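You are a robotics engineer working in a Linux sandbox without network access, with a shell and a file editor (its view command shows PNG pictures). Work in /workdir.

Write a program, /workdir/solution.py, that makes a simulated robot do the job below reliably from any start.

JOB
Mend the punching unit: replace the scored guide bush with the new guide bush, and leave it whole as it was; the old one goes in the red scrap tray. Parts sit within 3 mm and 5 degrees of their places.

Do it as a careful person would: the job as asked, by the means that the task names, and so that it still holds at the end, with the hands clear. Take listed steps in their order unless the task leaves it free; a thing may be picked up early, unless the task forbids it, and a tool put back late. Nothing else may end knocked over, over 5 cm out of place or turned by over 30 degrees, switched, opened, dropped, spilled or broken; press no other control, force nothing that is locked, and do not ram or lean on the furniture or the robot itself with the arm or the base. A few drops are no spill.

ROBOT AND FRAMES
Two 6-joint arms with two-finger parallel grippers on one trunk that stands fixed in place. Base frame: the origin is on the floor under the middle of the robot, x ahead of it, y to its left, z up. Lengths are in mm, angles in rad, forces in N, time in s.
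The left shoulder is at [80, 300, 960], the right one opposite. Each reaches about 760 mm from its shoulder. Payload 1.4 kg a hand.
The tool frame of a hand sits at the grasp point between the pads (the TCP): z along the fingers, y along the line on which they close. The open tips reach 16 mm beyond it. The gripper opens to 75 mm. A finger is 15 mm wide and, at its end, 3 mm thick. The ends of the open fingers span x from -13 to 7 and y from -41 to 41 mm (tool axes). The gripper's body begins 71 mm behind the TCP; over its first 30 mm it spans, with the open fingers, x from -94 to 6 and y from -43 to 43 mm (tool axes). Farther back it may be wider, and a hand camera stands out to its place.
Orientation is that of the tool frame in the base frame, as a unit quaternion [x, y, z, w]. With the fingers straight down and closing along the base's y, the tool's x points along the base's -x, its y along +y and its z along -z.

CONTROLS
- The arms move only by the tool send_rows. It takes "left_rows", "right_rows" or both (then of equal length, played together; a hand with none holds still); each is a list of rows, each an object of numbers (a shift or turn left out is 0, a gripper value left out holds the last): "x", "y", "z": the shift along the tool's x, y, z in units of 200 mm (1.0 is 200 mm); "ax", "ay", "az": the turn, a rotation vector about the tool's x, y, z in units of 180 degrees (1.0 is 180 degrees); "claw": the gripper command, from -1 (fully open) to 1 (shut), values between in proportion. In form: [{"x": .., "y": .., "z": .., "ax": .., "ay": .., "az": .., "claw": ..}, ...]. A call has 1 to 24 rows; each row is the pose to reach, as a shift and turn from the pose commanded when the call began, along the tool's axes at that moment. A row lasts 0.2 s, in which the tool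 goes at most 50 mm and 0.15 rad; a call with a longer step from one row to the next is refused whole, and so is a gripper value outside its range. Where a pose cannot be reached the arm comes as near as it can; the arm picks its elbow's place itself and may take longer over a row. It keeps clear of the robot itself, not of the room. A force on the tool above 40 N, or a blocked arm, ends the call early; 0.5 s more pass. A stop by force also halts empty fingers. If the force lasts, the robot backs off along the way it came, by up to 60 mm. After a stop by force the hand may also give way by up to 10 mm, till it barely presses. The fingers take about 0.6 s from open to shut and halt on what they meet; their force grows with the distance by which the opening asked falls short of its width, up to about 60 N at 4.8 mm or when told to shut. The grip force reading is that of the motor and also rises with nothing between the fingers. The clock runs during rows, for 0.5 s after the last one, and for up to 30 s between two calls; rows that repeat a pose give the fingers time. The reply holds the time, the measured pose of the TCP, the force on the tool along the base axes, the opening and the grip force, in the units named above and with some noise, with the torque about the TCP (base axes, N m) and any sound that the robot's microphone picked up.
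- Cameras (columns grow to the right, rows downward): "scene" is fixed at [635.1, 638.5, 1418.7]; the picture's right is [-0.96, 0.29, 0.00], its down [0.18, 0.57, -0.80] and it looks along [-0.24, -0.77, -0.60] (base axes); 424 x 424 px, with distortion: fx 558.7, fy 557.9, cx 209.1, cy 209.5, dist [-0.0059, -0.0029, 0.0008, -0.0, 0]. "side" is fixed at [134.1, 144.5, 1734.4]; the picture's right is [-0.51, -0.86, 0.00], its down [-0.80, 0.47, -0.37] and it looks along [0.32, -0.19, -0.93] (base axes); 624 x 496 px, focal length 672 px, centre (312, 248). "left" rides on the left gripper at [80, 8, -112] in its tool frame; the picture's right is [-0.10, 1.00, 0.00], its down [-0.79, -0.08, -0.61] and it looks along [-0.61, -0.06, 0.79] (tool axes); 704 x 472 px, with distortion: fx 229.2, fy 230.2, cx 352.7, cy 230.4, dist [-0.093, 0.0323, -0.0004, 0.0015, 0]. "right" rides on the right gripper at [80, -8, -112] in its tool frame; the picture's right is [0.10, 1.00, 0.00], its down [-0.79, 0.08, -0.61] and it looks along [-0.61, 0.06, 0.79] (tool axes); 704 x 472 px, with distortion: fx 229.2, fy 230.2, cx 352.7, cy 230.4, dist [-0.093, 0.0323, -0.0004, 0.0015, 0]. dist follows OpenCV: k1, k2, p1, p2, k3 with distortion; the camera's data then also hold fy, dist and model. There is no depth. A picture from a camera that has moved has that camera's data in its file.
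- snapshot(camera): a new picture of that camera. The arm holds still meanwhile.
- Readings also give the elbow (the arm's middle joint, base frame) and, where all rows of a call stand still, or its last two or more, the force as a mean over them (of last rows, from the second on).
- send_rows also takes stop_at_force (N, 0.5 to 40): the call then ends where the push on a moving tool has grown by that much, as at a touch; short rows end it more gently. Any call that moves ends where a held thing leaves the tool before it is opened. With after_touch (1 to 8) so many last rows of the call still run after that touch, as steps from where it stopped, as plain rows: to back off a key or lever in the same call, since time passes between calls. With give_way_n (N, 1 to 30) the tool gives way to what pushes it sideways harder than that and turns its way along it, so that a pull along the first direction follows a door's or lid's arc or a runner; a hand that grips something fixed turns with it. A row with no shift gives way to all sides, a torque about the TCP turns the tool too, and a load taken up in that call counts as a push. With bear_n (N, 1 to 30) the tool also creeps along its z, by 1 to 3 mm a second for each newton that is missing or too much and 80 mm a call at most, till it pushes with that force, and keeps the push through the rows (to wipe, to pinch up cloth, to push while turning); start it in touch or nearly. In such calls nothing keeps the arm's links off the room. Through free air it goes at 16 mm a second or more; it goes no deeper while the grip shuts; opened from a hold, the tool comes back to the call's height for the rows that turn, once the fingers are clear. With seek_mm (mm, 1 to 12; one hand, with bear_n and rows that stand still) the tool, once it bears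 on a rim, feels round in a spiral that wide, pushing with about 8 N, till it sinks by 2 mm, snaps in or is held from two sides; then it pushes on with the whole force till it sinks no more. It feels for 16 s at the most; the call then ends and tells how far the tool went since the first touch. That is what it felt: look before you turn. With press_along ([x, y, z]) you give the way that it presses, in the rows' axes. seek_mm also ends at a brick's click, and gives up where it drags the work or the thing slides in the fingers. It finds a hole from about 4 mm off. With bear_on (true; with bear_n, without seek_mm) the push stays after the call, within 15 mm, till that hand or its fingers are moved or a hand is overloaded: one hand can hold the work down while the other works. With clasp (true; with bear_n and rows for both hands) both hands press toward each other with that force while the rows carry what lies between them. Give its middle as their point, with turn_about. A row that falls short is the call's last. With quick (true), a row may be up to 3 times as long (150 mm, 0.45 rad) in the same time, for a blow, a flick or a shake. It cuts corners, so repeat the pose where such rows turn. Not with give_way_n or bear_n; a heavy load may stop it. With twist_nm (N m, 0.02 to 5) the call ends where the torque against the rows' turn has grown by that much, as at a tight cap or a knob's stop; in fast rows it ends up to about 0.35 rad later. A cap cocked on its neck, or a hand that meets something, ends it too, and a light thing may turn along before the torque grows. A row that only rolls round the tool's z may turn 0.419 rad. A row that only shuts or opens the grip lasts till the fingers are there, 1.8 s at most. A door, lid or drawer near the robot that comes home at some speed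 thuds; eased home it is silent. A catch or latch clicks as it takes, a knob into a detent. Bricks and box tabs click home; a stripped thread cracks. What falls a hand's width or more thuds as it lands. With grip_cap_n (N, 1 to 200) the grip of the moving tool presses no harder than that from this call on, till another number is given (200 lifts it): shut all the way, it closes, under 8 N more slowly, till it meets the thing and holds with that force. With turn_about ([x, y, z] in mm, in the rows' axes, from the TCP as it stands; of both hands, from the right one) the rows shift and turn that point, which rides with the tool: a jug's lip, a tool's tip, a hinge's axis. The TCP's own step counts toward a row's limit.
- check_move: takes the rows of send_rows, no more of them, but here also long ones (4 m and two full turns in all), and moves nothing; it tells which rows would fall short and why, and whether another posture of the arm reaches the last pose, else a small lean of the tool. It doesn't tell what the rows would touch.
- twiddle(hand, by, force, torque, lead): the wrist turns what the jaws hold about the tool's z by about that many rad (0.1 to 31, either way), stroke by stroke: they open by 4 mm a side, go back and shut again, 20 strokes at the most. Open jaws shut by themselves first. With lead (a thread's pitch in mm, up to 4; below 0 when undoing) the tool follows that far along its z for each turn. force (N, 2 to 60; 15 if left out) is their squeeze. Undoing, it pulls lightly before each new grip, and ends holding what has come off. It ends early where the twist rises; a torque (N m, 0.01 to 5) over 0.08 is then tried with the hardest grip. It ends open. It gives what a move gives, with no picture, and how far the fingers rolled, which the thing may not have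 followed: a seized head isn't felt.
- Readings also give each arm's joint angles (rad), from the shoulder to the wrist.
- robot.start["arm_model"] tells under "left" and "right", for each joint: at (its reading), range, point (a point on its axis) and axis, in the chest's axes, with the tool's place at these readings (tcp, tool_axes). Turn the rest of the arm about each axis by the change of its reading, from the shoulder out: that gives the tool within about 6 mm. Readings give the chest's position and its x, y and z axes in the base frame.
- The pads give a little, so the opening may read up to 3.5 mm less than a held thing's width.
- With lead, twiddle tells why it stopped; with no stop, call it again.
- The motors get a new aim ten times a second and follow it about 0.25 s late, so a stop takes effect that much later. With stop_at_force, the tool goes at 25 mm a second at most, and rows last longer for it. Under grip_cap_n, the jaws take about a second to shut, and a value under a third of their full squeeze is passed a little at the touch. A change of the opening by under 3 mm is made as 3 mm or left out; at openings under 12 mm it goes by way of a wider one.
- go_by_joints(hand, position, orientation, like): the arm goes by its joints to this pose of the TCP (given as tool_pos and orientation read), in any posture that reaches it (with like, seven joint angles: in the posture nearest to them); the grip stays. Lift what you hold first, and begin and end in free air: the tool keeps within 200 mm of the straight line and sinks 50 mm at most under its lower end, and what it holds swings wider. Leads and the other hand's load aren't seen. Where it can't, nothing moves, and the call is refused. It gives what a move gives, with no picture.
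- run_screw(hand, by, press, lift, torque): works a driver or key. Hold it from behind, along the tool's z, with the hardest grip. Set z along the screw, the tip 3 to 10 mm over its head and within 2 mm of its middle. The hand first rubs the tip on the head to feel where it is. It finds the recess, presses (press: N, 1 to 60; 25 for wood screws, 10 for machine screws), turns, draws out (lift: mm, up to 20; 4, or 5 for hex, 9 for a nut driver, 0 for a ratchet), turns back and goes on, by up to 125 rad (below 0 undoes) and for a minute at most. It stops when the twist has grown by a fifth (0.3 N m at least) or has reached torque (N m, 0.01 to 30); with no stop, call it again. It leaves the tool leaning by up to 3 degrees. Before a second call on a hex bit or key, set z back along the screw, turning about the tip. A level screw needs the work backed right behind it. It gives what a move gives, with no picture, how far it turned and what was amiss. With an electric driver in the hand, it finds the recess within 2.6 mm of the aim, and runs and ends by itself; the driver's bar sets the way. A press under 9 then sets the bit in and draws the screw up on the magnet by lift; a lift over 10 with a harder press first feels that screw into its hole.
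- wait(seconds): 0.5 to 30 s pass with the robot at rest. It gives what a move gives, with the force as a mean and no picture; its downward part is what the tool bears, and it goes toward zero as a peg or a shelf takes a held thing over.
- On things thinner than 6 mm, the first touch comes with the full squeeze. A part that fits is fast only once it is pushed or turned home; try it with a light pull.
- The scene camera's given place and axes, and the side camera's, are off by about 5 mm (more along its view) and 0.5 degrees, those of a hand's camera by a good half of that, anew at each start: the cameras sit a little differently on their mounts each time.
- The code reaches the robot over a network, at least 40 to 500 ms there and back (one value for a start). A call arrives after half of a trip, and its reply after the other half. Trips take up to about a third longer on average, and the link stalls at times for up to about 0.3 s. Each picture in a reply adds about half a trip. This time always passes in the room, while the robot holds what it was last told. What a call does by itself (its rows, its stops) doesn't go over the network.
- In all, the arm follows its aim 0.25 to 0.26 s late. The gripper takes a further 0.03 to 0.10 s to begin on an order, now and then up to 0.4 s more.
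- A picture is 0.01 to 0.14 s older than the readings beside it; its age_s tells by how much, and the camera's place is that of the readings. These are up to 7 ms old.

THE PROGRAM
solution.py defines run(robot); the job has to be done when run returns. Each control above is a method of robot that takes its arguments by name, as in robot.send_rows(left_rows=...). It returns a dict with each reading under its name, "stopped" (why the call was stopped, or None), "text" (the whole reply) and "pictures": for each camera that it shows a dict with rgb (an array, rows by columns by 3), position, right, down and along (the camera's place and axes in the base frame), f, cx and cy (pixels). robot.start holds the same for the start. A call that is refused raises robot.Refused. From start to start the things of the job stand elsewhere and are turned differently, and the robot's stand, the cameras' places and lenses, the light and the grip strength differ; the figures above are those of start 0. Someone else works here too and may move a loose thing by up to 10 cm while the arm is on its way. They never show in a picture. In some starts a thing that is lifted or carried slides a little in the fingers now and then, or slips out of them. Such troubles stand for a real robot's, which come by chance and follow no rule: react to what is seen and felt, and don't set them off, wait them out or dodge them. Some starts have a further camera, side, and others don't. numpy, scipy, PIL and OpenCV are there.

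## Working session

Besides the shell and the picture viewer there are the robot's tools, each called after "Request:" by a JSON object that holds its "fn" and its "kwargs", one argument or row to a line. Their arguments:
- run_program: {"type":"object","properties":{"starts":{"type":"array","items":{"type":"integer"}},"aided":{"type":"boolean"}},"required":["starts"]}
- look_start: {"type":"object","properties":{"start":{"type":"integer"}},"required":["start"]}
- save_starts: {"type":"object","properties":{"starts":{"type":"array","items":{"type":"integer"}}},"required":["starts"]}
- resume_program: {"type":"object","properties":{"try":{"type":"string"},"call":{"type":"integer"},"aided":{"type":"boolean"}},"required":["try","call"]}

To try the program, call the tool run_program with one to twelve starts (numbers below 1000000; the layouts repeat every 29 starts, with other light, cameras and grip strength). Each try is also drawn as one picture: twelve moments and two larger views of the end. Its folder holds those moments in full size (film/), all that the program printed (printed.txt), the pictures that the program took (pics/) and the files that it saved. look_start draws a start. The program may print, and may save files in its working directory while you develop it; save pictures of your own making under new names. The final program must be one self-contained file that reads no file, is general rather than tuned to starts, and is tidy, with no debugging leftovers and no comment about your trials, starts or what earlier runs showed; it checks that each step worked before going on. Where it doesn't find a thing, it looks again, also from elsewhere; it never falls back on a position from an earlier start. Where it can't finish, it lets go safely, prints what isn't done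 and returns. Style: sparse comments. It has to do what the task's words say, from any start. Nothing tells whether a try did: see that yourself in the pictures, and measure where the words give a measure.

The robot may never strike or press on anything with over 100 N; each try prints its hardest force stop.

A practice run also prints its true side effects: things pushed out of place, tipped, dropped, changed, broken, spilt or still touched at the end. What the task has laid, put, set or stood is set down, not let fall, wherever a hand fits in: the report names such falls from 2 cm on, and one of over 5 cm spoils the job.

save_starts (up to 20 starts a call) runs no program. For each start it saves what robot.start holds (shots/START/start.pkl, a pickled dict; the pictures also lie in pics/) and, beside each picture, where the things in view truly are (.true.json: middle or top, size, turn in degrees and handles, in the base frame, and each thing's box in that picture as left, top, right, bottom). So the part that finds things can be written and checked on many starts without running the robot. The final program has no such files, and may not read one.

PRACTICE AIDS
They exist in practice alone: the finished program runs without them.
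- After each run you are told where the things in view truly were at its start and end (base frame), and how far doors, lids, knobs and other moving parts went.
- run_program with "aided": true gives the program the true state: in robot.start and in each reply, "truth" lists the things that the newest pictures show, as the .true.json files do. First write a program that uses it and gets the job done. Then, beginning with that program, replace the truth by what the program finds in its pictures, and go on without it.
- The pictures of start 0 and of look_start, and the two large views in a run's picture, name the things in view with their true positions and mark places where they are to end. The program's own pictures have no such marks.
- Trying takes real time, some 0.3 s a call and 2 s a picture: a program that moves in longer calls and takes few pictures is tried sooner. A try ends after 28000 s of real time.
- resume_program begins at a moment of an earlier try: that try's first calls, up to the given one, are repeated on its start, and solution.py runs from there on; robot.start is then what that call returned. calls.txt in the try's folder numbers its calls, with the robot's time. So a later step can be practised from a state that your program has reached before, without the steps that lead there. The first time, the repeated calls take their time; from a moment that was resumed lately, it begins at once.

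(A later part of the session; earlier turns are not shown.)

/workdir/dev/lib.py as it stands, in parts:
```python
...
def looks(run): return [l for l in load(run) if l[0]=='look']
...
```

View /tmp/v.png

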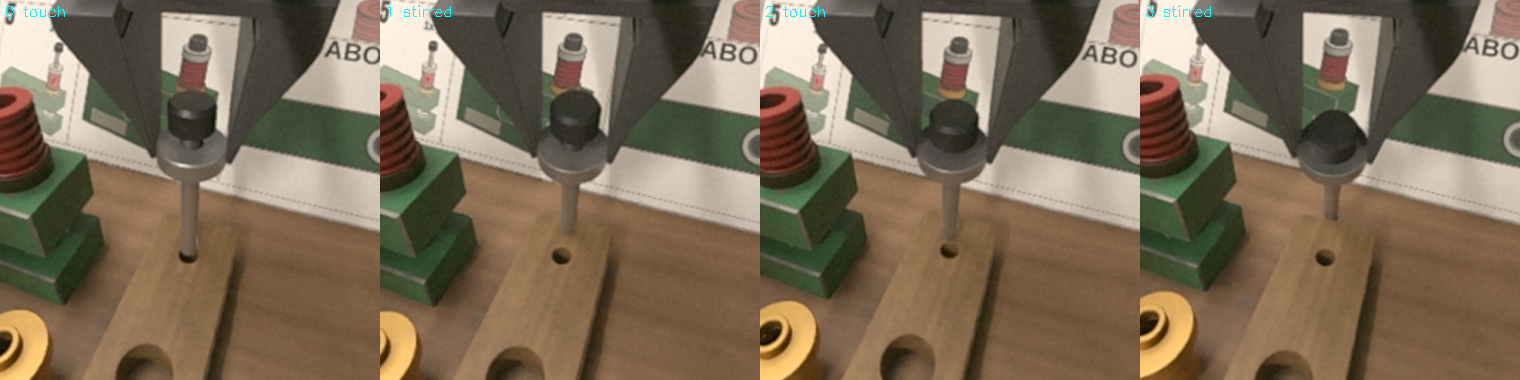

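```bash
cd /workdir; python3 dev/show.py 011_start0 -1 4 s | cut -c1-150; cat > /tmp/a.py <<'E'
exec(open('/workdir/dev/lib.py').read())
for l in looks('011_start0')[:5]:
    print([(t['name'][:8],t['centre'],t['tilt'],t['foot_top_z']) for t in l[2]['truth'] if t['name'] in('headed punch','spring collar','tool block')])
E
python3 /tmp/a.py
```

```text
      c1 n18 t99 tcp(11.2 -92.4 138.2) lag(-3.8 -0.3 -5.1) F(0.9 0.0 -0.8) Mz0.07 g32.3  
      c2 n9 t102 tcp(13.1 -92.2 123.8) lag(-0.4 0.2 6.0) F(2.2 0.4 1.3) Mz0.03 g32.3  
      c3 n2 t103 tcp(13.6 -92.9 119.1) lag(0.1 -0.5 6.3) F(-0.6 -0.6 0.7) Mz-0.02 g32.3  
0 c4 touch 0.99/254 tcp(13.6 -92.6 119.0) g32.3 part(19.5 -90.9 21.3) tilt(-1.3 -0.6) err(0.6 -0.2 -0.7) T1 held 0.59 126 (6.9 2.3 -0.6) (1.1 -3.9 0.0
      c5 n24 t108 tcp(11.7 -93.4 116.1) lag(11.5 1.5 5.3) F(0.8 0.0 1.4) Mz-0.04 g32.3  
      c6 n19 t113 tcp(16.1 -94.2 117.2) lag(2.1 -1.9 4.5) F(1.2 0.8 0.4) Mz0.0 g32.3  
1 c7 stirred 0.99/253 tcp(16.2 -95.3 116.7) g32.3 part(23.0 -94.4 19.1) tilt(-1.8 -0.1) err(0.3 -0.1 -1.0) T12 held 0.62 131 (10.5 4.2 1.2) (2.8 -7.2 
      c8 n6 t115 tcp(14.8 -96.1 133.0) lag(-6.8 -1.3 -16.5) F(-0.6 -0.3 -4.1) Mz-0.01 g32.3  
      c9 n19 t120 tcp(4.7 -94.4 134.3) lag(-4.2 -1.0 -8.5) F(-0.7 0.1 -2.1) Mz-0.01 g32.3  
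      c10 n18 t124 tcp(5.1 -94.3 137.9) lag(-4.2 -1.6 -8.4) F(0.1 -0.3 -1.7) Mz0.03 g32.3  
      c11 n9 t126 tcp(6.2 -93.6 124.3) lag(-1.5 -0.6 3.1) F(2.5 0.1 1.2) Mz0.0 g32.3  
      c12 n2 t127 tcp(7.5 -93.6 121.8) lag(-0.2 -0.6 5.6) F(0.4 0.1 0.8) Mz0.01 g32.3  
2 c13 touch 0.99/254 tcp(7.6 -93.1 122.2) g32.3 part(14.1 -92.0 24.6) tilt(-1.7 -0.2) err(-0.3 0.1 -0.5) T12 held 0.64 147 (7.2 2.4 6.3) (2.2 -6.7 0.1
      c14 n24 t133 tcp(2.3 -92.0 117.3) lag(8.4 3.8 2.5) F(1.6 -0.3 0.1) Mz0.04 g32.0  
      c15 n19 t138 tcp(6.6 -94.3 117.0) lag(-1.0 -1.3 0.2) F(3.3 -0.2 -0.2) Mz0.0 g32.0  
3 c16 stirred 0.99/255 tcp(6.5 -93.5 115.9) g32.0 part(12.7 -93.2 18.3) tilt(-1.5 0.3) err(-0.5 -0.3 -0.8) T19 held 0.61 128 (17.8 4.4 0.5) (2.8 -11.2
      c17 n5 t140 tcp(5.7 -93.0 137.0) lag(-6.4 -1.8 -16.3) F(1.7 -0.5 -2.6) Mz0.01 g32.0  
      c18 n18 t144 tcp(6.9 -90.1 140.1) lag(-4.7 -1.3 -6.1) F(-0.3 -0.5 -1.9) Mz0.07 g32.0  
      c19 n10 t146 tcp(7.7 -89.6 121.7) lag(-2.4 -0.5 2.8) F(1.3 0.5 -0.3) Mz-0.01 g32.0  
      c20 n2 t147 tcp(7.8 -89.6 117.7) lag(-2.3 -0.5 3.2) F(0.4 0.4 0.1) Mz0.03 g32.0  
[('spring c', [500.0, -214.0, 847.0], 1, [841.0, 852.0]), ('headed p', [500.0, -214.0, 822.0], 0, [770.0, 874.0]), ('tool blo', [463.0, -215.0, 755.0], 0, [740.0, 770.0])]
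[('spring c', [503.0, -217.0, 845.0], 12, [835.0, 854.0]), ('headed p', [507.0, -216.0, 822.0], 10, [768.0, 875.0]), ('tool blo', [463.0, -215.0, 755.0], 0, [740.0, 770.0])]
[('spring c', [495.0, -215.0, 850.0], 12, [841.0, 860.0]), ('headed p', [499.0, -214.0, 822.0], 9, [768.0, 875.0]), ('tool blo', [463.0, -215.0, 755.0], 0, [740.0, 770.0])]
[('spring c', [494.0, -215.0, 844.0], 19, [832.0, 856.0]), ('headed p', [504.0, -213.0, 813.0], 20, [760.0, 867.0]), ('tool blo', [452.0, -217.0, 755.0], 0, [740.0, 770.0])]
[('spring c', [495.0, -212.0, 846.0], 19, [834.0, 858.0]), ('headed p', [505.0, -210.0, 815.0], 19, [761.0, 868.0]), ('tool blo', [452.0, -217.0, 755.0], 0, [740.0, 770.0])]
```

```bash
cd /workdir && ls -la . dev && wc -l dev/*.py
```

```text
.:
total 92
drwxr-xr-x  7 agent agent  4096 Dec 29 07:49 .
drwxr-xr-x 22 root  root   4096 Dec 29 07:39 ..
drwxr-xr-x  2 agent agent  4096 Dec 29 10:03 dev
drwxr-xr-x  2 agent agent  4096 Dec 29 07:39 pics
drwxr-xr-x 26 agent agent  4096 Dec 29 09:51 runs
drwxr-xr-x 42 agent agent  4096 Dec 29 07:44 shots
-rw-r--r--  1 agent agent   637 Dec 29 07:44 show_truth.py
-rw-r--r--  1 agent agent 51563 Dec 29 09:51 solution.py
drwxr-xr-x  3 agent agent  4096 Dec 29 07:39 start0

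dev:
total 3636
drwxr-xr-x 2 agent agent    4096 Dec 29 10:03 .
drwxr-xr-x 7 agent agent    4096 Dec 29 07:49 ..
-rw-r--r-- 1 agent agent    4819 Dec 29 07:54 an1.py
-rw-r--r-- 1 agent agent    1790 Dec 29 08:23 an10.py
-rw-r--r-- 1 agent agent     805 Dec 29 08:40 an11.py
-rw-r--r-- 1 agent agent    3011 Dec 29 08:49 an12.py
-rw-r--r-- 1 agent agent    1063 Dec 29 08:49 an13.py
-rw-r--r-- 1 agent agent    1503 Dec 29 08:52 an14.py
-rw-r--r-- 1 agent agent    1739 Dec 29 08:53 an15.py
-rw-r--r-- 1 agent agent    1350 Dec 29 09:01 an16.py
-rw-r--r-- 1 agent agent     962 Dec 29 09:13 an17.py
-rw-r--r-- 1 agent agent    1481 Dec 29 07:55 an2.py
-rw-r--r-- 1 agent agent     778 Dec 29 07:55 an3.py
-rw-r--r-- 1 agent agent    1673 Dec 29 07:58 an4.py
-rw-r--r-- 1 agent agent    1177 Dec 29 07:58 an5.py
-rw-r--r-- 1 agent agent    1101 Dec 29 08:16 an6.py
-rw-r--r-- 1 agent agent    1348 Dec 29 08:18 an7.py
-rw-r--r-- 1 agent agent    3489 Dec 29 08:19 an8.py
-rw-r--r-- 1 agent agent    1064 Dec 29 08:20 an9.py
-rw-r--r-- 1 agent agent    2124 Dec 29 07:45 base.py
-rw-r--r-- 1 agent agent     433 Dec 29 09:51 build.py
-rw-r--r-- 1 agent agent     909 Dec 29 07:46 e1.py
-rw-r--r-- 1 agent agent    1211 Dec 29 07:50 e2.py
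-rw-r--r-- 1 agent agent    2058 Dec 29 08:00 e3.py
-rw-r--r-- 1 agent agent    3176 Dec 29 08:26 e4.py
-rw-r--r-- 1 agent agent    1694 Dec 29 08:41 e5.py
-rw-r--r-- 1 agent agent    5317 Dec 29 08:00 h0.py
-rw-r--r-- 1 agent agent    8443 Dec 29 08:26 h1.py
-rw-r--r-- 1 agent agent    1476 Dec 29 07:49 kin.py
-rw-r--r-- 1 agent agent     764 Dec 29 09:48 lag.py
-rw-r--r-- 1 agent agent     907 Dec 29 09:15 lay.py
-rw-r--r-- 1 agent agent    1474 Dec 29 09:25 lib.py
-rw-r--r-- 1 agent agent   10179 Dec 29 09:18 p1_core.py
-rw-r--r-- 1 agent agent   10630 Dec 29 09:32 p2_shapes.py
-rw-r--r-- 1 agent agent   13572 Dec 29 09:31 p3_hand.py
-rw-r--r-- 1 agent agent   14429 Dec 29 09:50 p4_job.py
-rw-r--r-- 1 agent agent     368 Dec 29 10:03 pics.py
-rw-r--r-- 1 agent agent    1071 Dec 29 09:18 s1.py
-rw-r--r-- 1 agent agent     931 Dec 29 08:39 sheet.py
-rw-r--r-- 1 agent agent     841 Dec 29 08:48 sheet2.py
-rw-r--r-- 1 agent agent    1615 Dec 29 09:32 show.py
-rw-r--r-- 1 agent agent 3472682 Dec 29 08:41 state136.pkl
-rw-r--r-- 1 agent agent    1584 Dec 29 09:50 tape.py
-rw-r--r-- 1 agent agent     366 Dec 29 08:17 v1.py
-rw-r--r-- 1 agent agent     684 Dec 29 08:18 v2.py
-rw-r--r-- 1 agent agent     722 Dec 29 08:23 v3.py
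-rw-r--r-- 1 agent agent    1114 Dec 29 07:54 vis0.py
-rw-r--r-- 1 agent agent    1169 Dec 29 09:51 x1.py
    90 dev/an1.py
    29 dev/an10.py
    15 dev/an11.py
    40 dev/an12.py
    18 dev/an13.py
    23 dev/an14.py
    27 dev/an15.py
    13 dev/an16.py
    17 dev/an17.py
    31 dev/an2.py
    13 dev/an3.py
    29 dev/an4.py
    20 dev/an5.py
    16 dev/an6.py
    22 dev/an7.py
    65 dev/an8.py
    18 dev/an9.py
    41 dev/base.py
     8 dev/build.py
    19 dev/e1.py
    22 dev/e2.py
    43 dev/e3.py
    62 dev/e4.py
    29 dev/e5.py
   113 dev/h0.py
   177 dev/h1.py
    35 dev/kin.py
    13 dev/lag.py
    18 dev/lay.py
    23 dev/lib.py
   249 dev/p1_core.py
   217 dev/p2_shapes.py
   265 dev/p3_hand.py
   333 dev/p4_job.py
     6 dev/pics.py
    23 dev/s1.py
    14 dev/sheet.py
    13 dev/sheet2.py
    22 dev/show.py
    32 dev/tape.py
     8 dev/v1.py
    15 dev/v2.py
    15 dev/v3.py
    21 dev/vis0.py
    21 dev/x1.py
  2343 total
```

```bash
cd /workdir && cat dev/p1_core.py dev/p2_shapes.py
```

```text
from itertools import islice
import pickle  #D

import cv2
import numpy as np
from scipy.spatial.transform import Rotation

X, Y, Z = np.eye(3)
I3 = np.eye(3)
rad = np.radians


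def vec(*v):
    return np.array(v, float)


def norm(v):
    return np.linalg.norm(v, axis=-1)


def unit(v):
    return v / (norm(v)[..., None] + 1e-12)


def rot(v):
    return cv2.Rodrigues(np.asarray(v, float))[0]


def rotvec(R):
    return Rotation.from_matrix(R).as_rotvec()


def turn(a):
    return rot(Z * a)


def lean(yaw, pitch):
    """Tool axes with the fingers down, swung forward by pitch and heading along yaw."""
    return turn(yaw) @ rot(-Y * pitch) @ np.diag([-1.0, 1.0, -1.0])


def spread(shift, angle):
    return np.diag(np.r_[np.broadcast_to(shift, 3), rad(np.broadcast_to(angle, 3))] ** 2)


class Trouble(Exception):
    pass


class Picture:
    def __init__(self, pic):
        self.img = pic["rgb"].astype(np.float32)
        self.R = Rotation.from_matrix(np.column_stack([pic["right"], pic["down"], pic["along"]])).as_matrix()
        self.t = np.array(pic["position"], float)
        self.f = vec(pic["f"], pic.get("fy", pic["f"]))
        self.c = vec(pic["cx"], pic["cy"])
        self.dist = np.array(pic.get("dist", np.zeros(5)), float)

    def project(self, P):
        Q = (P - self.t) @ self.R
        z = np.maximum(Q[..., 2], 1.0)
        x, y = Q[..., 0] / z, Q[..., 1] / z
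        r = np.minimum(x * x + y * y, 9.0)
        k1, k2, p1, p2, k3 = self.dist
        g = 1 + r * (k1 + r * (k2 + r * k3))
        uv = np.stack([x * g + 2 * p1 * x * y + p2 * (r + 2 * x * x), y * g + p1 * (r + 2 * y * y) + 2 * p2 * x * y], -1)
        return np.clip(uv * self.f + self.c, -3000, 3000)

    def rays(self, uv):
        K = np.array([[self.f[0], 0, self.c[0]], [0, self.f[1], self.c[1]], [0, 0, 1]])
        xy = cv2.undistortPoints(np.asarray(uv, float).reshape(-1, 1, 2), K, self.dist).reshape(-1, 2)
        return np.c_[xy, np.ones(len(xy))] @ self.R.T

    def on_level(self, uv, z):
        d = self.rays(uv)
        return self.t + d * ((z - self.t[2]) / np.minimum(d[:, 2], -1e-3))[:, None]

    def inside(self, uv, margin=5):
        h, w = self.img.shape[:2]
        return (uv[..., 0] > margin) & (uv[..., 0] < w - 1 - margin) & (uv[..., 1] > margin) & (uv[..., 1] < h - 1 - margin)


def sample(img, uv):
    flat = uv.reshape(-1, 2).astype(np.float32)
    grid = np.resize(flat, (len(flat) // 1024 + 1, 1024, 2))
    out = cv2.remap(img, grid, None, cv2.INTER_LINEAR, borderMode=cv2.BORDER_REPLICATE)
    return out.reshape((-1,) + img.shape[2:])[:len(flat)].reshape(uv.shape[:-1] + img.shape[2:])


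# An outline has one row per point: place, tangent, way inward, colour gained inward, 1 for a thin line.
ANY, GREEN, RED = vec(0, 0, 0), vec(-1, 1, 0), vec(1, -1, 0)
DARK, YELLOW = -vec(0.3, 0.3, 0.3), vec(0, 1, -1)


def marks(P, T, D, colour, thin=0):
    cols = [np.broadcast_to(np.asarray(a, float), P.shape) for a in (P, T, D, colour)]
    return np.hstack(cols + [np.full((len(P), 1), float(thin))])


def line(a, b, inward, colour, thin=0, step=3.0, trim=2.0):
    a, b = vec(*a), vec(*b)
    length = norm(b - a)
    s = np.linspace(trim, length - trim, max(2, int(length / step)))
    return marks(a + s[:, None] * unit(b - a), unit(b - a), inward, colour, thin)


def normals(pic, edges, R, p):
    P = edges[:, :3] @ R.T + p
    uv = pic.project(P)
    along = unit(pic.project(P + 0.2 * edges[:, 3:6] @ R.T) - uv)
    n = along[:, ::-1] * (1, -1)
    n *= np.sign((n * (pic.project(P + 0.2 * edges[:, 6:9] @ R.T) - uv)).sum(1))[:, None]
    return P, uv, n


def find_edges(pic, edges, uv, n, reach):
    """Offset along the normal, and weight, of the picture's edge that best suits each point."""
    s = np.arange(-reach - 1.5, reach + 1.6, 0.5)
    at = uv[:, None] + np.arange(s[0] - 2.5, s[-1] + 2.6, 0.5)[:, None] * n[:, None]
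    side = (n[:, ::-1] * (1, -1))[:, None]
    row = sum(sample(pic.img, at + k * side) for k in (-1.2, 0, 1.2)) / 3
    colour = edges[:, None, 9:12]

    def response(row):
        step = row[:, 7:-3] + row[:, 6:-4] - row[:, 4:-6] - row[:, 3:-7]
        groove = row[:, 10:] + row[:, :-10] - 2 * row[:, 5:-5]
        change = np.where(edges[:, 12, None, None] > 0, groove, step)
        return np.where(norm(colour) > 0, (change * colour).sum(2), 0.4 * norm(change))

    e = 3 * response(row) / (row[:, 7:-3].mean(2) + row[:, 3:-7].mean(2) + row.mean((1, 2))[:, None] + 30)
    peaks = e[:, 3:-3] * (e[:, 3:-3] >= e[:, 2:-4]) * (e[:, 3:-3] >= e[:, 4:-2])
    i, k = np.arange(len(uv)), (peaks * (1 - 0.5 * (s[3:-3] / reach) ** 2)).argmax(1)
    weight = np.clip(peaks[i, k] / 0.25, 0, 1) * (peaks[i, k] > 0.06)
    # Blur shifts an edge toward its dark side, except in linear light.
    e = response((row / 255) ** 2.2)
    k = k + 1 + e[i[:, None], k[:, None] + np.arange(1, 6)].argmax(1)
    a, b, c = e[i, k - 1], e[i, k], e[i, k + 1]
    return s[k] + 0.5 * np.clip((a - c) / (2 * np.minimum(a - 2 * b + c, -1e-9)), -0.5, 0.5), weight


def fit_pose(pic, outline, R, p, cov, pivot=None, hidden=None, reaches=(5, 3, 2, 2), start=None):
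    """Pulls a body's outline onto the picture's edges. cov is the doubt in its shift and its turn about pivot."""
    pivot = p if pivot is None else pivot
    prior = np.linalg.inv(cov)
    x = np.zeros(6) if start is None else start.copy()

    def pose(x):
        Q = rot(x[3:])
        return Q @ R, pivot + Q @ (p - pivot) + x[:3]

    info, share, count = prior, 0.0, 0
    for reach in reaches:
        R1, p1 = pose(x)
        edges = outline(R1.T @ (pic.t - p1))
        P, uv, n = normals(pic, edges, R1, p1)
        seen = pic.inside(uv) if hidden is None else pic.inside(uv) & ~hidden(P)
        if seen.sum() < 8:
            return Fit(*pose(x), x, cov, 0.0, 0)
        edges, uv, n = edges[seen], uv[seen], n[seen]
        offset, weight = find_edges(pic, edges, uv, n, reach)
        goal = uv + n * offset[:, None]

        def miss(x):
            R2, p2 = pose(x)
            return ((pic.project(edges[:, :3] @ R2.T + p2) - goal) * n).sum(1)

        for _ in range(3):
            r = miss(x)
            J = np.column_stack([(miss(x + h) - r) / h.sum() for h in np.diag([1e-2] * 3 + [1e-4] * 3)])
            w = weight / (1 + (r / max(0.5, reach / 4)) ** 2) / 0.7 ** 2
            info = J.T @ (J * w[:, None]) + prior
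            x = x - np.linalg.solve(info, J.T @ (w * r) + prior @ x)
        good = (weight > 0) & (np.abs(miss(x)) < 0.9)
        share, count = good.mean(), int(good.sum())
    return Fit(*pose(x), x, np.linalg.inv(info), share, count)


class Fit:
    def __init__(self, R, p, x, cov, share, count):
        self.R, self.p, self.x, self.cov, self.share, self.count = R, p, x, cov, share, count


def sweep(pic, outline, spots, yaws=(0.0,), blur=1.0, hidden=None):
    """Scores the outline standing at each spot and yaw; yields (score, R, p), best first and well apart."""
    soft = cv2.GaussianBlur(np.log(pic.img + 12), (0, 0), blur)
    gx, gy = (cv2.Sobel(soft, -1, *d) * blur / 4 for d in ((1, 0), (0, 1)))
    spots = spots[pic.inside(pic.project(spots), -20)]
    scores = np.zeros((len(spots), len(yaws)))
    tiles = np.unique(np.floor(spots / 45), axis=0, return_inverse=True)[1].ravel()
    for tile in np.unique(tiles):
        these = tiles == tile
        middle = spots[these].mean(0)
        for k, yaw in enumerate(yaws):
            edges = outline(turn(-yaw) @ (pic.t - middle))
            edges = edges[edges[:, 12] == 0]
            edges = edges[::len(edges) // 70 + 1]
            P, _, n = normals(pic, edges, turn(yaw), middle)
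            uv = pic.project(P + (spots[these] - middle)[:, None])
            a, b = sample(gx, uv), sample(gy, uv)
            across, along = a * n[:, :1] + b * n[:, 1:], a * n[:, 1:] - b * n[:, :1]
            colour, u, v = edges[:, 9:12], (across ** 2).sum(2), (along ** 2).sum(2)
            gain = (across * colour).sum(2)
            score = np.where(norm(colour) > 0, gain / np.sqrt(gain ** 2 + (along * colour).sum(2) ** 2 + 0.05 ** 2),
                             (u - v) / (u + v + 0.07 ** 2))
            seen = pic.inside(uv, 2) if hidden is None else pic.inside(uv, 2) & ~hidden(P)
            scores[these, k] = (score * seen).sum(1) / np.maximum(seen.sum(1), 0.75 * len(edges))
    while scores.size and scores.max() > 0:
        i, k = np.unravel_index(scores.argmax(), scores.shape)
        yield scores[i, k], turn(yaws[k]), spots[i]
        scores[np.ix_(norm(spots - spots[i]) < 20, np.cos(np.array(yaws) - yaws[k]) > 0.9)] = 0


def grid(centre, reach, step):
    x, y = (np.arange(-r, r + 0.1, step) for r in np.broadcast_to(reach, 2))
    return centre + np.stack(np.meshgrid(x, y, [0.0]), -1).reshape(-1, 3)


class Arm:
    def __init__(self, model, chest):
        keep = [i for i, a in enumerate(model["axis"]) if norm(vec(*a)) > 0.5]
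        self.keep = keep
        self.q0 = vec(*model["at"])[keep]
        self.limits = np.array(model["range"])[keep]
        self.points = np.array(model["point"])[keep] + chest
        self.axes = unit(np.array(model["axis"])[keep])
        self.tcp = vec(*model["tcp"]) + chest
        self.R0 = Rotation.from_matrix(np.array(model["tool_axes"]).T).as_matrix()

    def forward(self, q):
        R, t, points, axes = I3, np.zeros(3), [], []
        for point, axis, a in zip(self.points, self.axes, q - self.q0):
            points.append(R @ point + t)
            axes.append(R @ axis)
            Q = rot(axis * a)
            t, R = t + R @ (point - Q @ point), R @ Q
        p = R @ self.tcp + t
        return p, R @ self.R0, np.vstack([np.cross(axes, p - np.array(points)).T, np.array(axes).T])

    def inverse(self, p, R, q):
        scale = vec(1, 1, 1, 200, 200, 200)
        for _ in range(40):
            p1, R1, J = self.forward(q)
            e = np.r_[p - p1, rotvec(R @ R1.T)] * scale
            if norm(e) < 0.01:
                break
            J = J * scale[:, None]
            dq = np.linalg.solve(J.T @ J + 4 * np.eye(6), J.T @ e)
            q = np.clip(q + dq * min(1, 0.4 / np.abs(dq).max()), self.limits[:, 0], self.limits[:, 1])
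        return q, norm(e)


def finger_outline(gap):
    out = []
    for s in (-1, 1):
        tip, end, corner, front, kink, heel = ((x, s * (gap / 2 + u), z) for x, u, z in (
            (6.4, 0, 13.8), (6.4, 2.5, 13.8), (-6.5, 0, 14.1), (-33.6, 0, -25), (6.5, 7.3, -12.7), (6.3, 22.1, -48)))
        out += [line(tip, end, -Z, DARK, step=0.8, trim=0.7), line(tip, corner, s * Y, DARK, step=4, trim=3),
                line(corner, front, s * Y, DARK), line(end, kink, -s * Y, DARK), line(kink, heel, -s * Y, DARK)]
    return np.vstack(out)


def circle(z, r, colour=ANY, x=0.0):
    a = np.linspace(0, 2 * np.pi, int(4 * r), endpoint=False)
    out = np.c_[np.cos(a), np.sin(a), 0 * a]
    return marks(r * out + vec(x, 0, z), np.cross(Z, out), -out, colour)


def behind_cylinder(eye, P, low, high, r):
    d = eye - P
    ends = (vec(low, high)[:, None] - P[:, 2]) / np.where(np.abs(d[:, 2]) < 1e-6, 1e-6, d[:, 2])
    first, last = np.maximum(ends.min(0), 0), np.minimum(ends.max(0), 1)
    s = np.clip(-(P[:, :2] * d[:, :2]).sum(1) / ((d[:, :2] ** 2).sum(1) + 1e-9), first, last)
    return (first < last) & (norm(P[:, :2] + s[:, None] * d[:, :2]) < r)


def behind_box(eye, P, low, high):
    d = np.where(np.abs(eye - P) < 1e-6, 1e-6, eye - P)
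    a, b = (low - P) / d, (high - P) / d
    return np.maximum(np.minimum(a, b).max(1), 0) < np.minimum(np.maximum(a, b).min(1), 1)


class Round:
    """A turned part along z: cylinders (low, high, radius, colour), the fingertips' level on it, bores (z, radius)."""

    def __init__(self, steps, level, bores=()):
        self.steps, self.level = steps, level
        self.low, self.high = min(s[0] for s in steps), max(s[1] for s in steps)
        self.radius = max(s[2] for s in steps)
        self.rims = np.vstack([circle(z, r) for low, high, r, _ in steps for z in (low, high)[high - low < 3:]]
                              + [circle(z, r, DARK) for z, r in bores])

    def hides(self, eye, P, grow=-0.1):
        return np.any([behind_cylinder(eye, P, low - grow, high + grow, r + grow) for low, high, r, _ in self.steps], 0)

    def aside(self, P):
        return norm(P[:, :2]) - self.radius

    def outline(self, eye):
        out = [self.rims]
        for low, high, r, colour in self.steps:
            if high - low > 3 and norm(eye[:2]) > r:
                for s in (-1, 1):
                    way = turn(s * np.arccos(r / norm(eye[:2]))) @ unit(eye * (1, 1, 0))
                    out.append(line(r * way + low * Z, r * way + high * Z, -way, colour, step=1.8, trim=1.2))
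        out = np.vstack(out)
        return out[~self.hides(eye, out[:, :3])]


class Box:
    """An upright box standing on z = 0, with further marks on its top."""

    def __init__(self, x, y, high, colour=ANY, top=()):
        self.corners = vec(x[0], y[0], 0), vec(x[1], y[1], high)
        self.low, self.high, self.colour, self.top = 0.0, high, colour, list(top)

    def hides(self, eye, P, grow=-0.1):
        return behind_box(eye, P, self.corners[0] - grow, self.corners[1] + grow)

    def aside(self, P):
        d = np.maximum(self.corners[0] - P, P - self.corners[1])[:, :2]
        return norm(np.maximum(d, 0)) + np.minimum(d.max(1), 0)

    def outline(self, eye):
        (x0, y0, _), (x1, y1, h) = self.corners
        ring = [vec(x0, y0, 0), vec(x1, y0, 0), vec(x1, y1, 0), vec(x0, y1, 0)]
        sides = [(a, b, np.cross(Z, unit(b - a))) for a, b in zip(ring, ring[1:] + ring[:1])]
        facing = [(eye - a) @ inward < 0 for a, _, inward in sides]
        out = list(self.top)
        for i, (a, b, inward) in enumerate(sides):
            out.append(line(a + h * Z, b + h * Z, inward, ANY if facing[i] else self.colour))
            if facing[i]:
                out.append(line(a, b, Z, self.colour))
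            if facing[i] != facing[i - 1]:
                out.append(line(a, a + h * Z, b - a if facing[i] else inward, self.colour))
        return np.vstack(out)


class Thing:
    """A shape and its place; p is None while the place is unknown."""

    def __init__(self, name, shape, p=None):
        self.name, self.shape, self.R, self.p = name, shape, I3, p

    def own(self, P):
        return (P - self.p) @ self.R

    def hides(self, eye, P):
        return self.shape.hides(self.own(eye), self.own(P), 1.5)

    def top(self):
        return self.p[2] + self.shape.high

    def gap_to(self, P):
        side, above = self.shape.aside(self.own(P)), P[:, 2] - self.top()
        return np.where((side > 0) & (above > 0), np.hypot(side, above), np.maximum(side, above))


# The unit's own frame is the world: origin on the bench under the punch, y from the nose to the back, z up.
TOP, NOSE, BACK, HALF = 82.0, -25.8, 136.8, 26.0
BENCH = 740.0
FRAME = Box((-HALF, HALF), (NOSE, BACK), TOP)
HOLE = circle(30, 5.9, DARK)
BLOCK = Box((-95.7, 28.3), (-26, 26), 30, ANY, [HOLE, circle(30, 12.65, DARK, -65.7)])
TRAY = Box((-65, 65), (-50, 50), 28, RED)
OLD_BUSH = Round([(0, 38, 12, ANY), (38, 48, 17.8, ANY), (48, 55, 7.6, ANY)], 39.5, [(55, 5.5)])
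NEW_BUSH = Round([(0, 38, 12, YELLOW), (38, 48, 17.8, YELLOW), (48, 55, 7.6, ANY)], 40, [(55, 5.5)])
SPRING = Round([(0, 34, 15.8, RED)], 10, [(34, 8.3)])
PUNCH = Round([(0, 80, 4.95, ANY), (80, 90, 16.7, ANY), (90, 101.7, 10.85, DARK), (101.7, 103.7, 9.4, DARK)], 81)
PARKED = Round([(30, 40, 16.7, ANY), (40, 96, 4.95, ANY), (96, 107.7, 10.85, DARK), (107.7, 109.7, 9.4, DARK)], 31)
STACK = Round([(82, 92, 18, ANY), (92, 126, 15.8, RED), (126, 136, 17, ANY), (136, 150, 11, DARK)], 127)


def frame_outline(eye):
    s = 1.0 if eye[0] > 0 else -1.0
    far, rim, face = -s * 24.9, s * 25.25, s * HALF
    out = [line((far, NOSE, TOP), (far, BACK, TOP), s * X, GREEN), line((rim, NOSE, 81.25), (rim, BACK, 81.25), Z, GREEN, 1)]
    if eye[1] < BACK:
        out.append(line((far, BACK, TOP), (-far, BACK, TOP), -Y, GREEN))
    if eye[1] > NOSE:
        out.append(line((far, NOSE, TOP), (-far, NOSE, TOP), Y, GREEN))
    if abs(eye[0]) > HALF + 15:
        out += [line((face, 135.5, 1), (face, 135.5, 80.5), -Y, GREEN), line((face, -24.4, 0.8), (face, 135.5, 0.8), Z, GREEN),
                line((face, -24.5, 52), (face, -24.5, 80.5), Y, GREEN), line((face, -24.3, 1), (face, -24.3, 26), Y, GREEN),
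                line((rim, NOSE, 27.7), (rim, 66, 27.7), Z, GREEN, 1)]
        if s < 0:
            out += [line((face, 66, 24), (face, 122, 24), -Z, -DARK), line((face, 66, 4.3), (face, 66, 24), Y, -DARK),
                    line((face, 121.9, 4.3), (face, 121.9, 24), -Y, -DARK)]
    return np.vstack(out)


def seek_frame(pic, hidden, reach=56):
    """Rough shift and turn of the frame's outline that best fits the green in the picture."""
    soft = cv2.GaussianBlur(pic.img, (0, 0), 1)
    green = np.clip((soft[..., 1] - soft[..., 0]) / (soft.sum(2) + 20) * 10, 0, 1)
    green = cv2.GaussianBlur(green, (0, 0), 2)
    edges = frame_outline(pic.t)
    edges = edges[(edges[:, 12] == 0) & (edges[:, 10] == 1) & ~hidden(edges[:, :3])]
    middle = vec(0, 55, 50)
    sight = unit(middle - pic.t)
    shifts = np.mgrid[-reach:reach + 1:2, -reach:reach + 1:2].reshape(2, -1).T
    found = []
    for roll in rad([-8, -4, 0, 4, 8]):
        for depth in (-24, -12, 0, 12, 24):
            R = rot(sight * roll)
            p = middle - R @ middle + sight * depth
            _, uv, n = normals(pic, edges, R, p)
            at = uv + shifts[:, None]
            score = (sample(green, at + 3 * n) - sample(green, at - 3 * n)).mean(1)
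            centre = pic.project(middle) + shifts[score.argmax()]
            swing = rot(np.cross(sight, unit(pic.rays(centre)[0])))
            found.append((score.max(), swing @ R, pic.t + swing @ (p - pic.t)))
    return [f[1:] for f in sorted(found, key=lambda f: -f[0])[:4]]


def unit_outline(eye):
    frame, stack = frame_outline(eye), STACK.outline(eye)
    return np.vstack([frame[~STACK.hides(eye, frame[:, :3])], stack[np.abs(stack[:, 5]) > 0.5]])


def find_unit(pic, hidden):
    """The unit's best fit anywhere on the bench, for a picture placed in the base frame."""
    soft = cv2.GaussianBlur(pic.img, (0, 0), 2)
    green = (soft[..., 1] - np.maximum(soft[..., 0], soft[..., 2])) / (soft.sum(2) + 20)
    spots = grid(vec(450, 0, BENCH), (400, 750), 8)
    uv = pic.project(spots + 60 * Z)
    spots = spots[pic.inside(uv) & (sample(cv2.dilate(green, np.ones((9, 9))), uv) > 0.02)]
    fits = []
    for score, R, p in islice(sweep(pic, unit_outline, spots, rad(np.arange(0, 360, 10)), 2.5, hidden), 5):
        fit = fit_pose(pic, frame_outline, R, p, spread(15, 4), p + R @ vec(0, 55, 50),
                       lambda P: hidden(P) | STACK.hides((pic.t - p) @ R, (P - p) @ R, 2), (8, 6, 4, 3, 2))
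        fit.score = score  #D
        if score > 0.55 and fit.share > 0.78 and fit.count > 120:
            fits.append(fit)
    return max(fits, key=lambda f: f.count * f.share, default=None)


def tint(pic, spots, r, z, hue):
    """How much more of a hue there is in a ring at each spot than round about it."""
    inner, outer = (np.log(sample(pic.img, pic.project(spots[..., None, :] + ring[::len(ring) // 16, :3])) + 8) @ hue
                    for ring in (circle(z, r), circle(0, 2 * r + 30)))
    return inner.mean(-1) - np.median(outer, -1)


def seek(pic, shape, centre, reach, hidden):
    """The best fit of an upright shape within reach of centre, or None."""
    blur = max(1.0, 300 / norm(centre - pic.t))
    if shape is BLOCK:
        holes = islice(sweep(pic, lambda eye: HOLE, grid(centre, reach, 2), blur=0.8 * blur, hidden=hidden), 8)
        yaws = rad(np.arange(0, 360, 4))
        found = [c for _, _, p in holes for c in islice(sweep(pic, shape.outline, p[None], yaws, 1.2 * blur, hidden), 1)]
        least = 0.56
    elif shape is TRAY:
        spots = grid(centre, reach, 6)
        spots = spots[tint(pic, spots, 32, 15, RED) > 0.2]
        found, least = list(islice(sweep(pic, shape.outline, spots, rad(np.arange(0, 180, 6)), 2 * blur, hidden), 2)), 0.6
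    else:
        spots = grid(centre, reach, 3 if reach > 30 else 1.5)
        if shape is NEW_BUSH:
            spots = spots[tint(pic, spots, 13, 48, YELLOW) > 0.15]
        found, least = list(islice(sweep(pic, shape.outline, spots, blur=blur, hidden=hidden), 2)), 0.42
    for score, R, p in sorted(found, key=lambda c: -c[0])[:2]:
        fit = fit_pose(pic, shape.outline, R, p, spread((4, 4, 0.2), (0.1, 0.1, 3)), None, hidden, (4, 3, 2, 2))
        pic.log['notes'].append(('seek', round(score, 2), round(fit.share, 2), fit.count, fit.p.round(1)))  #D
        if score > least and fit.share > (0.3 if shape is TRAY else 0.45):
            return fit
    return None
```

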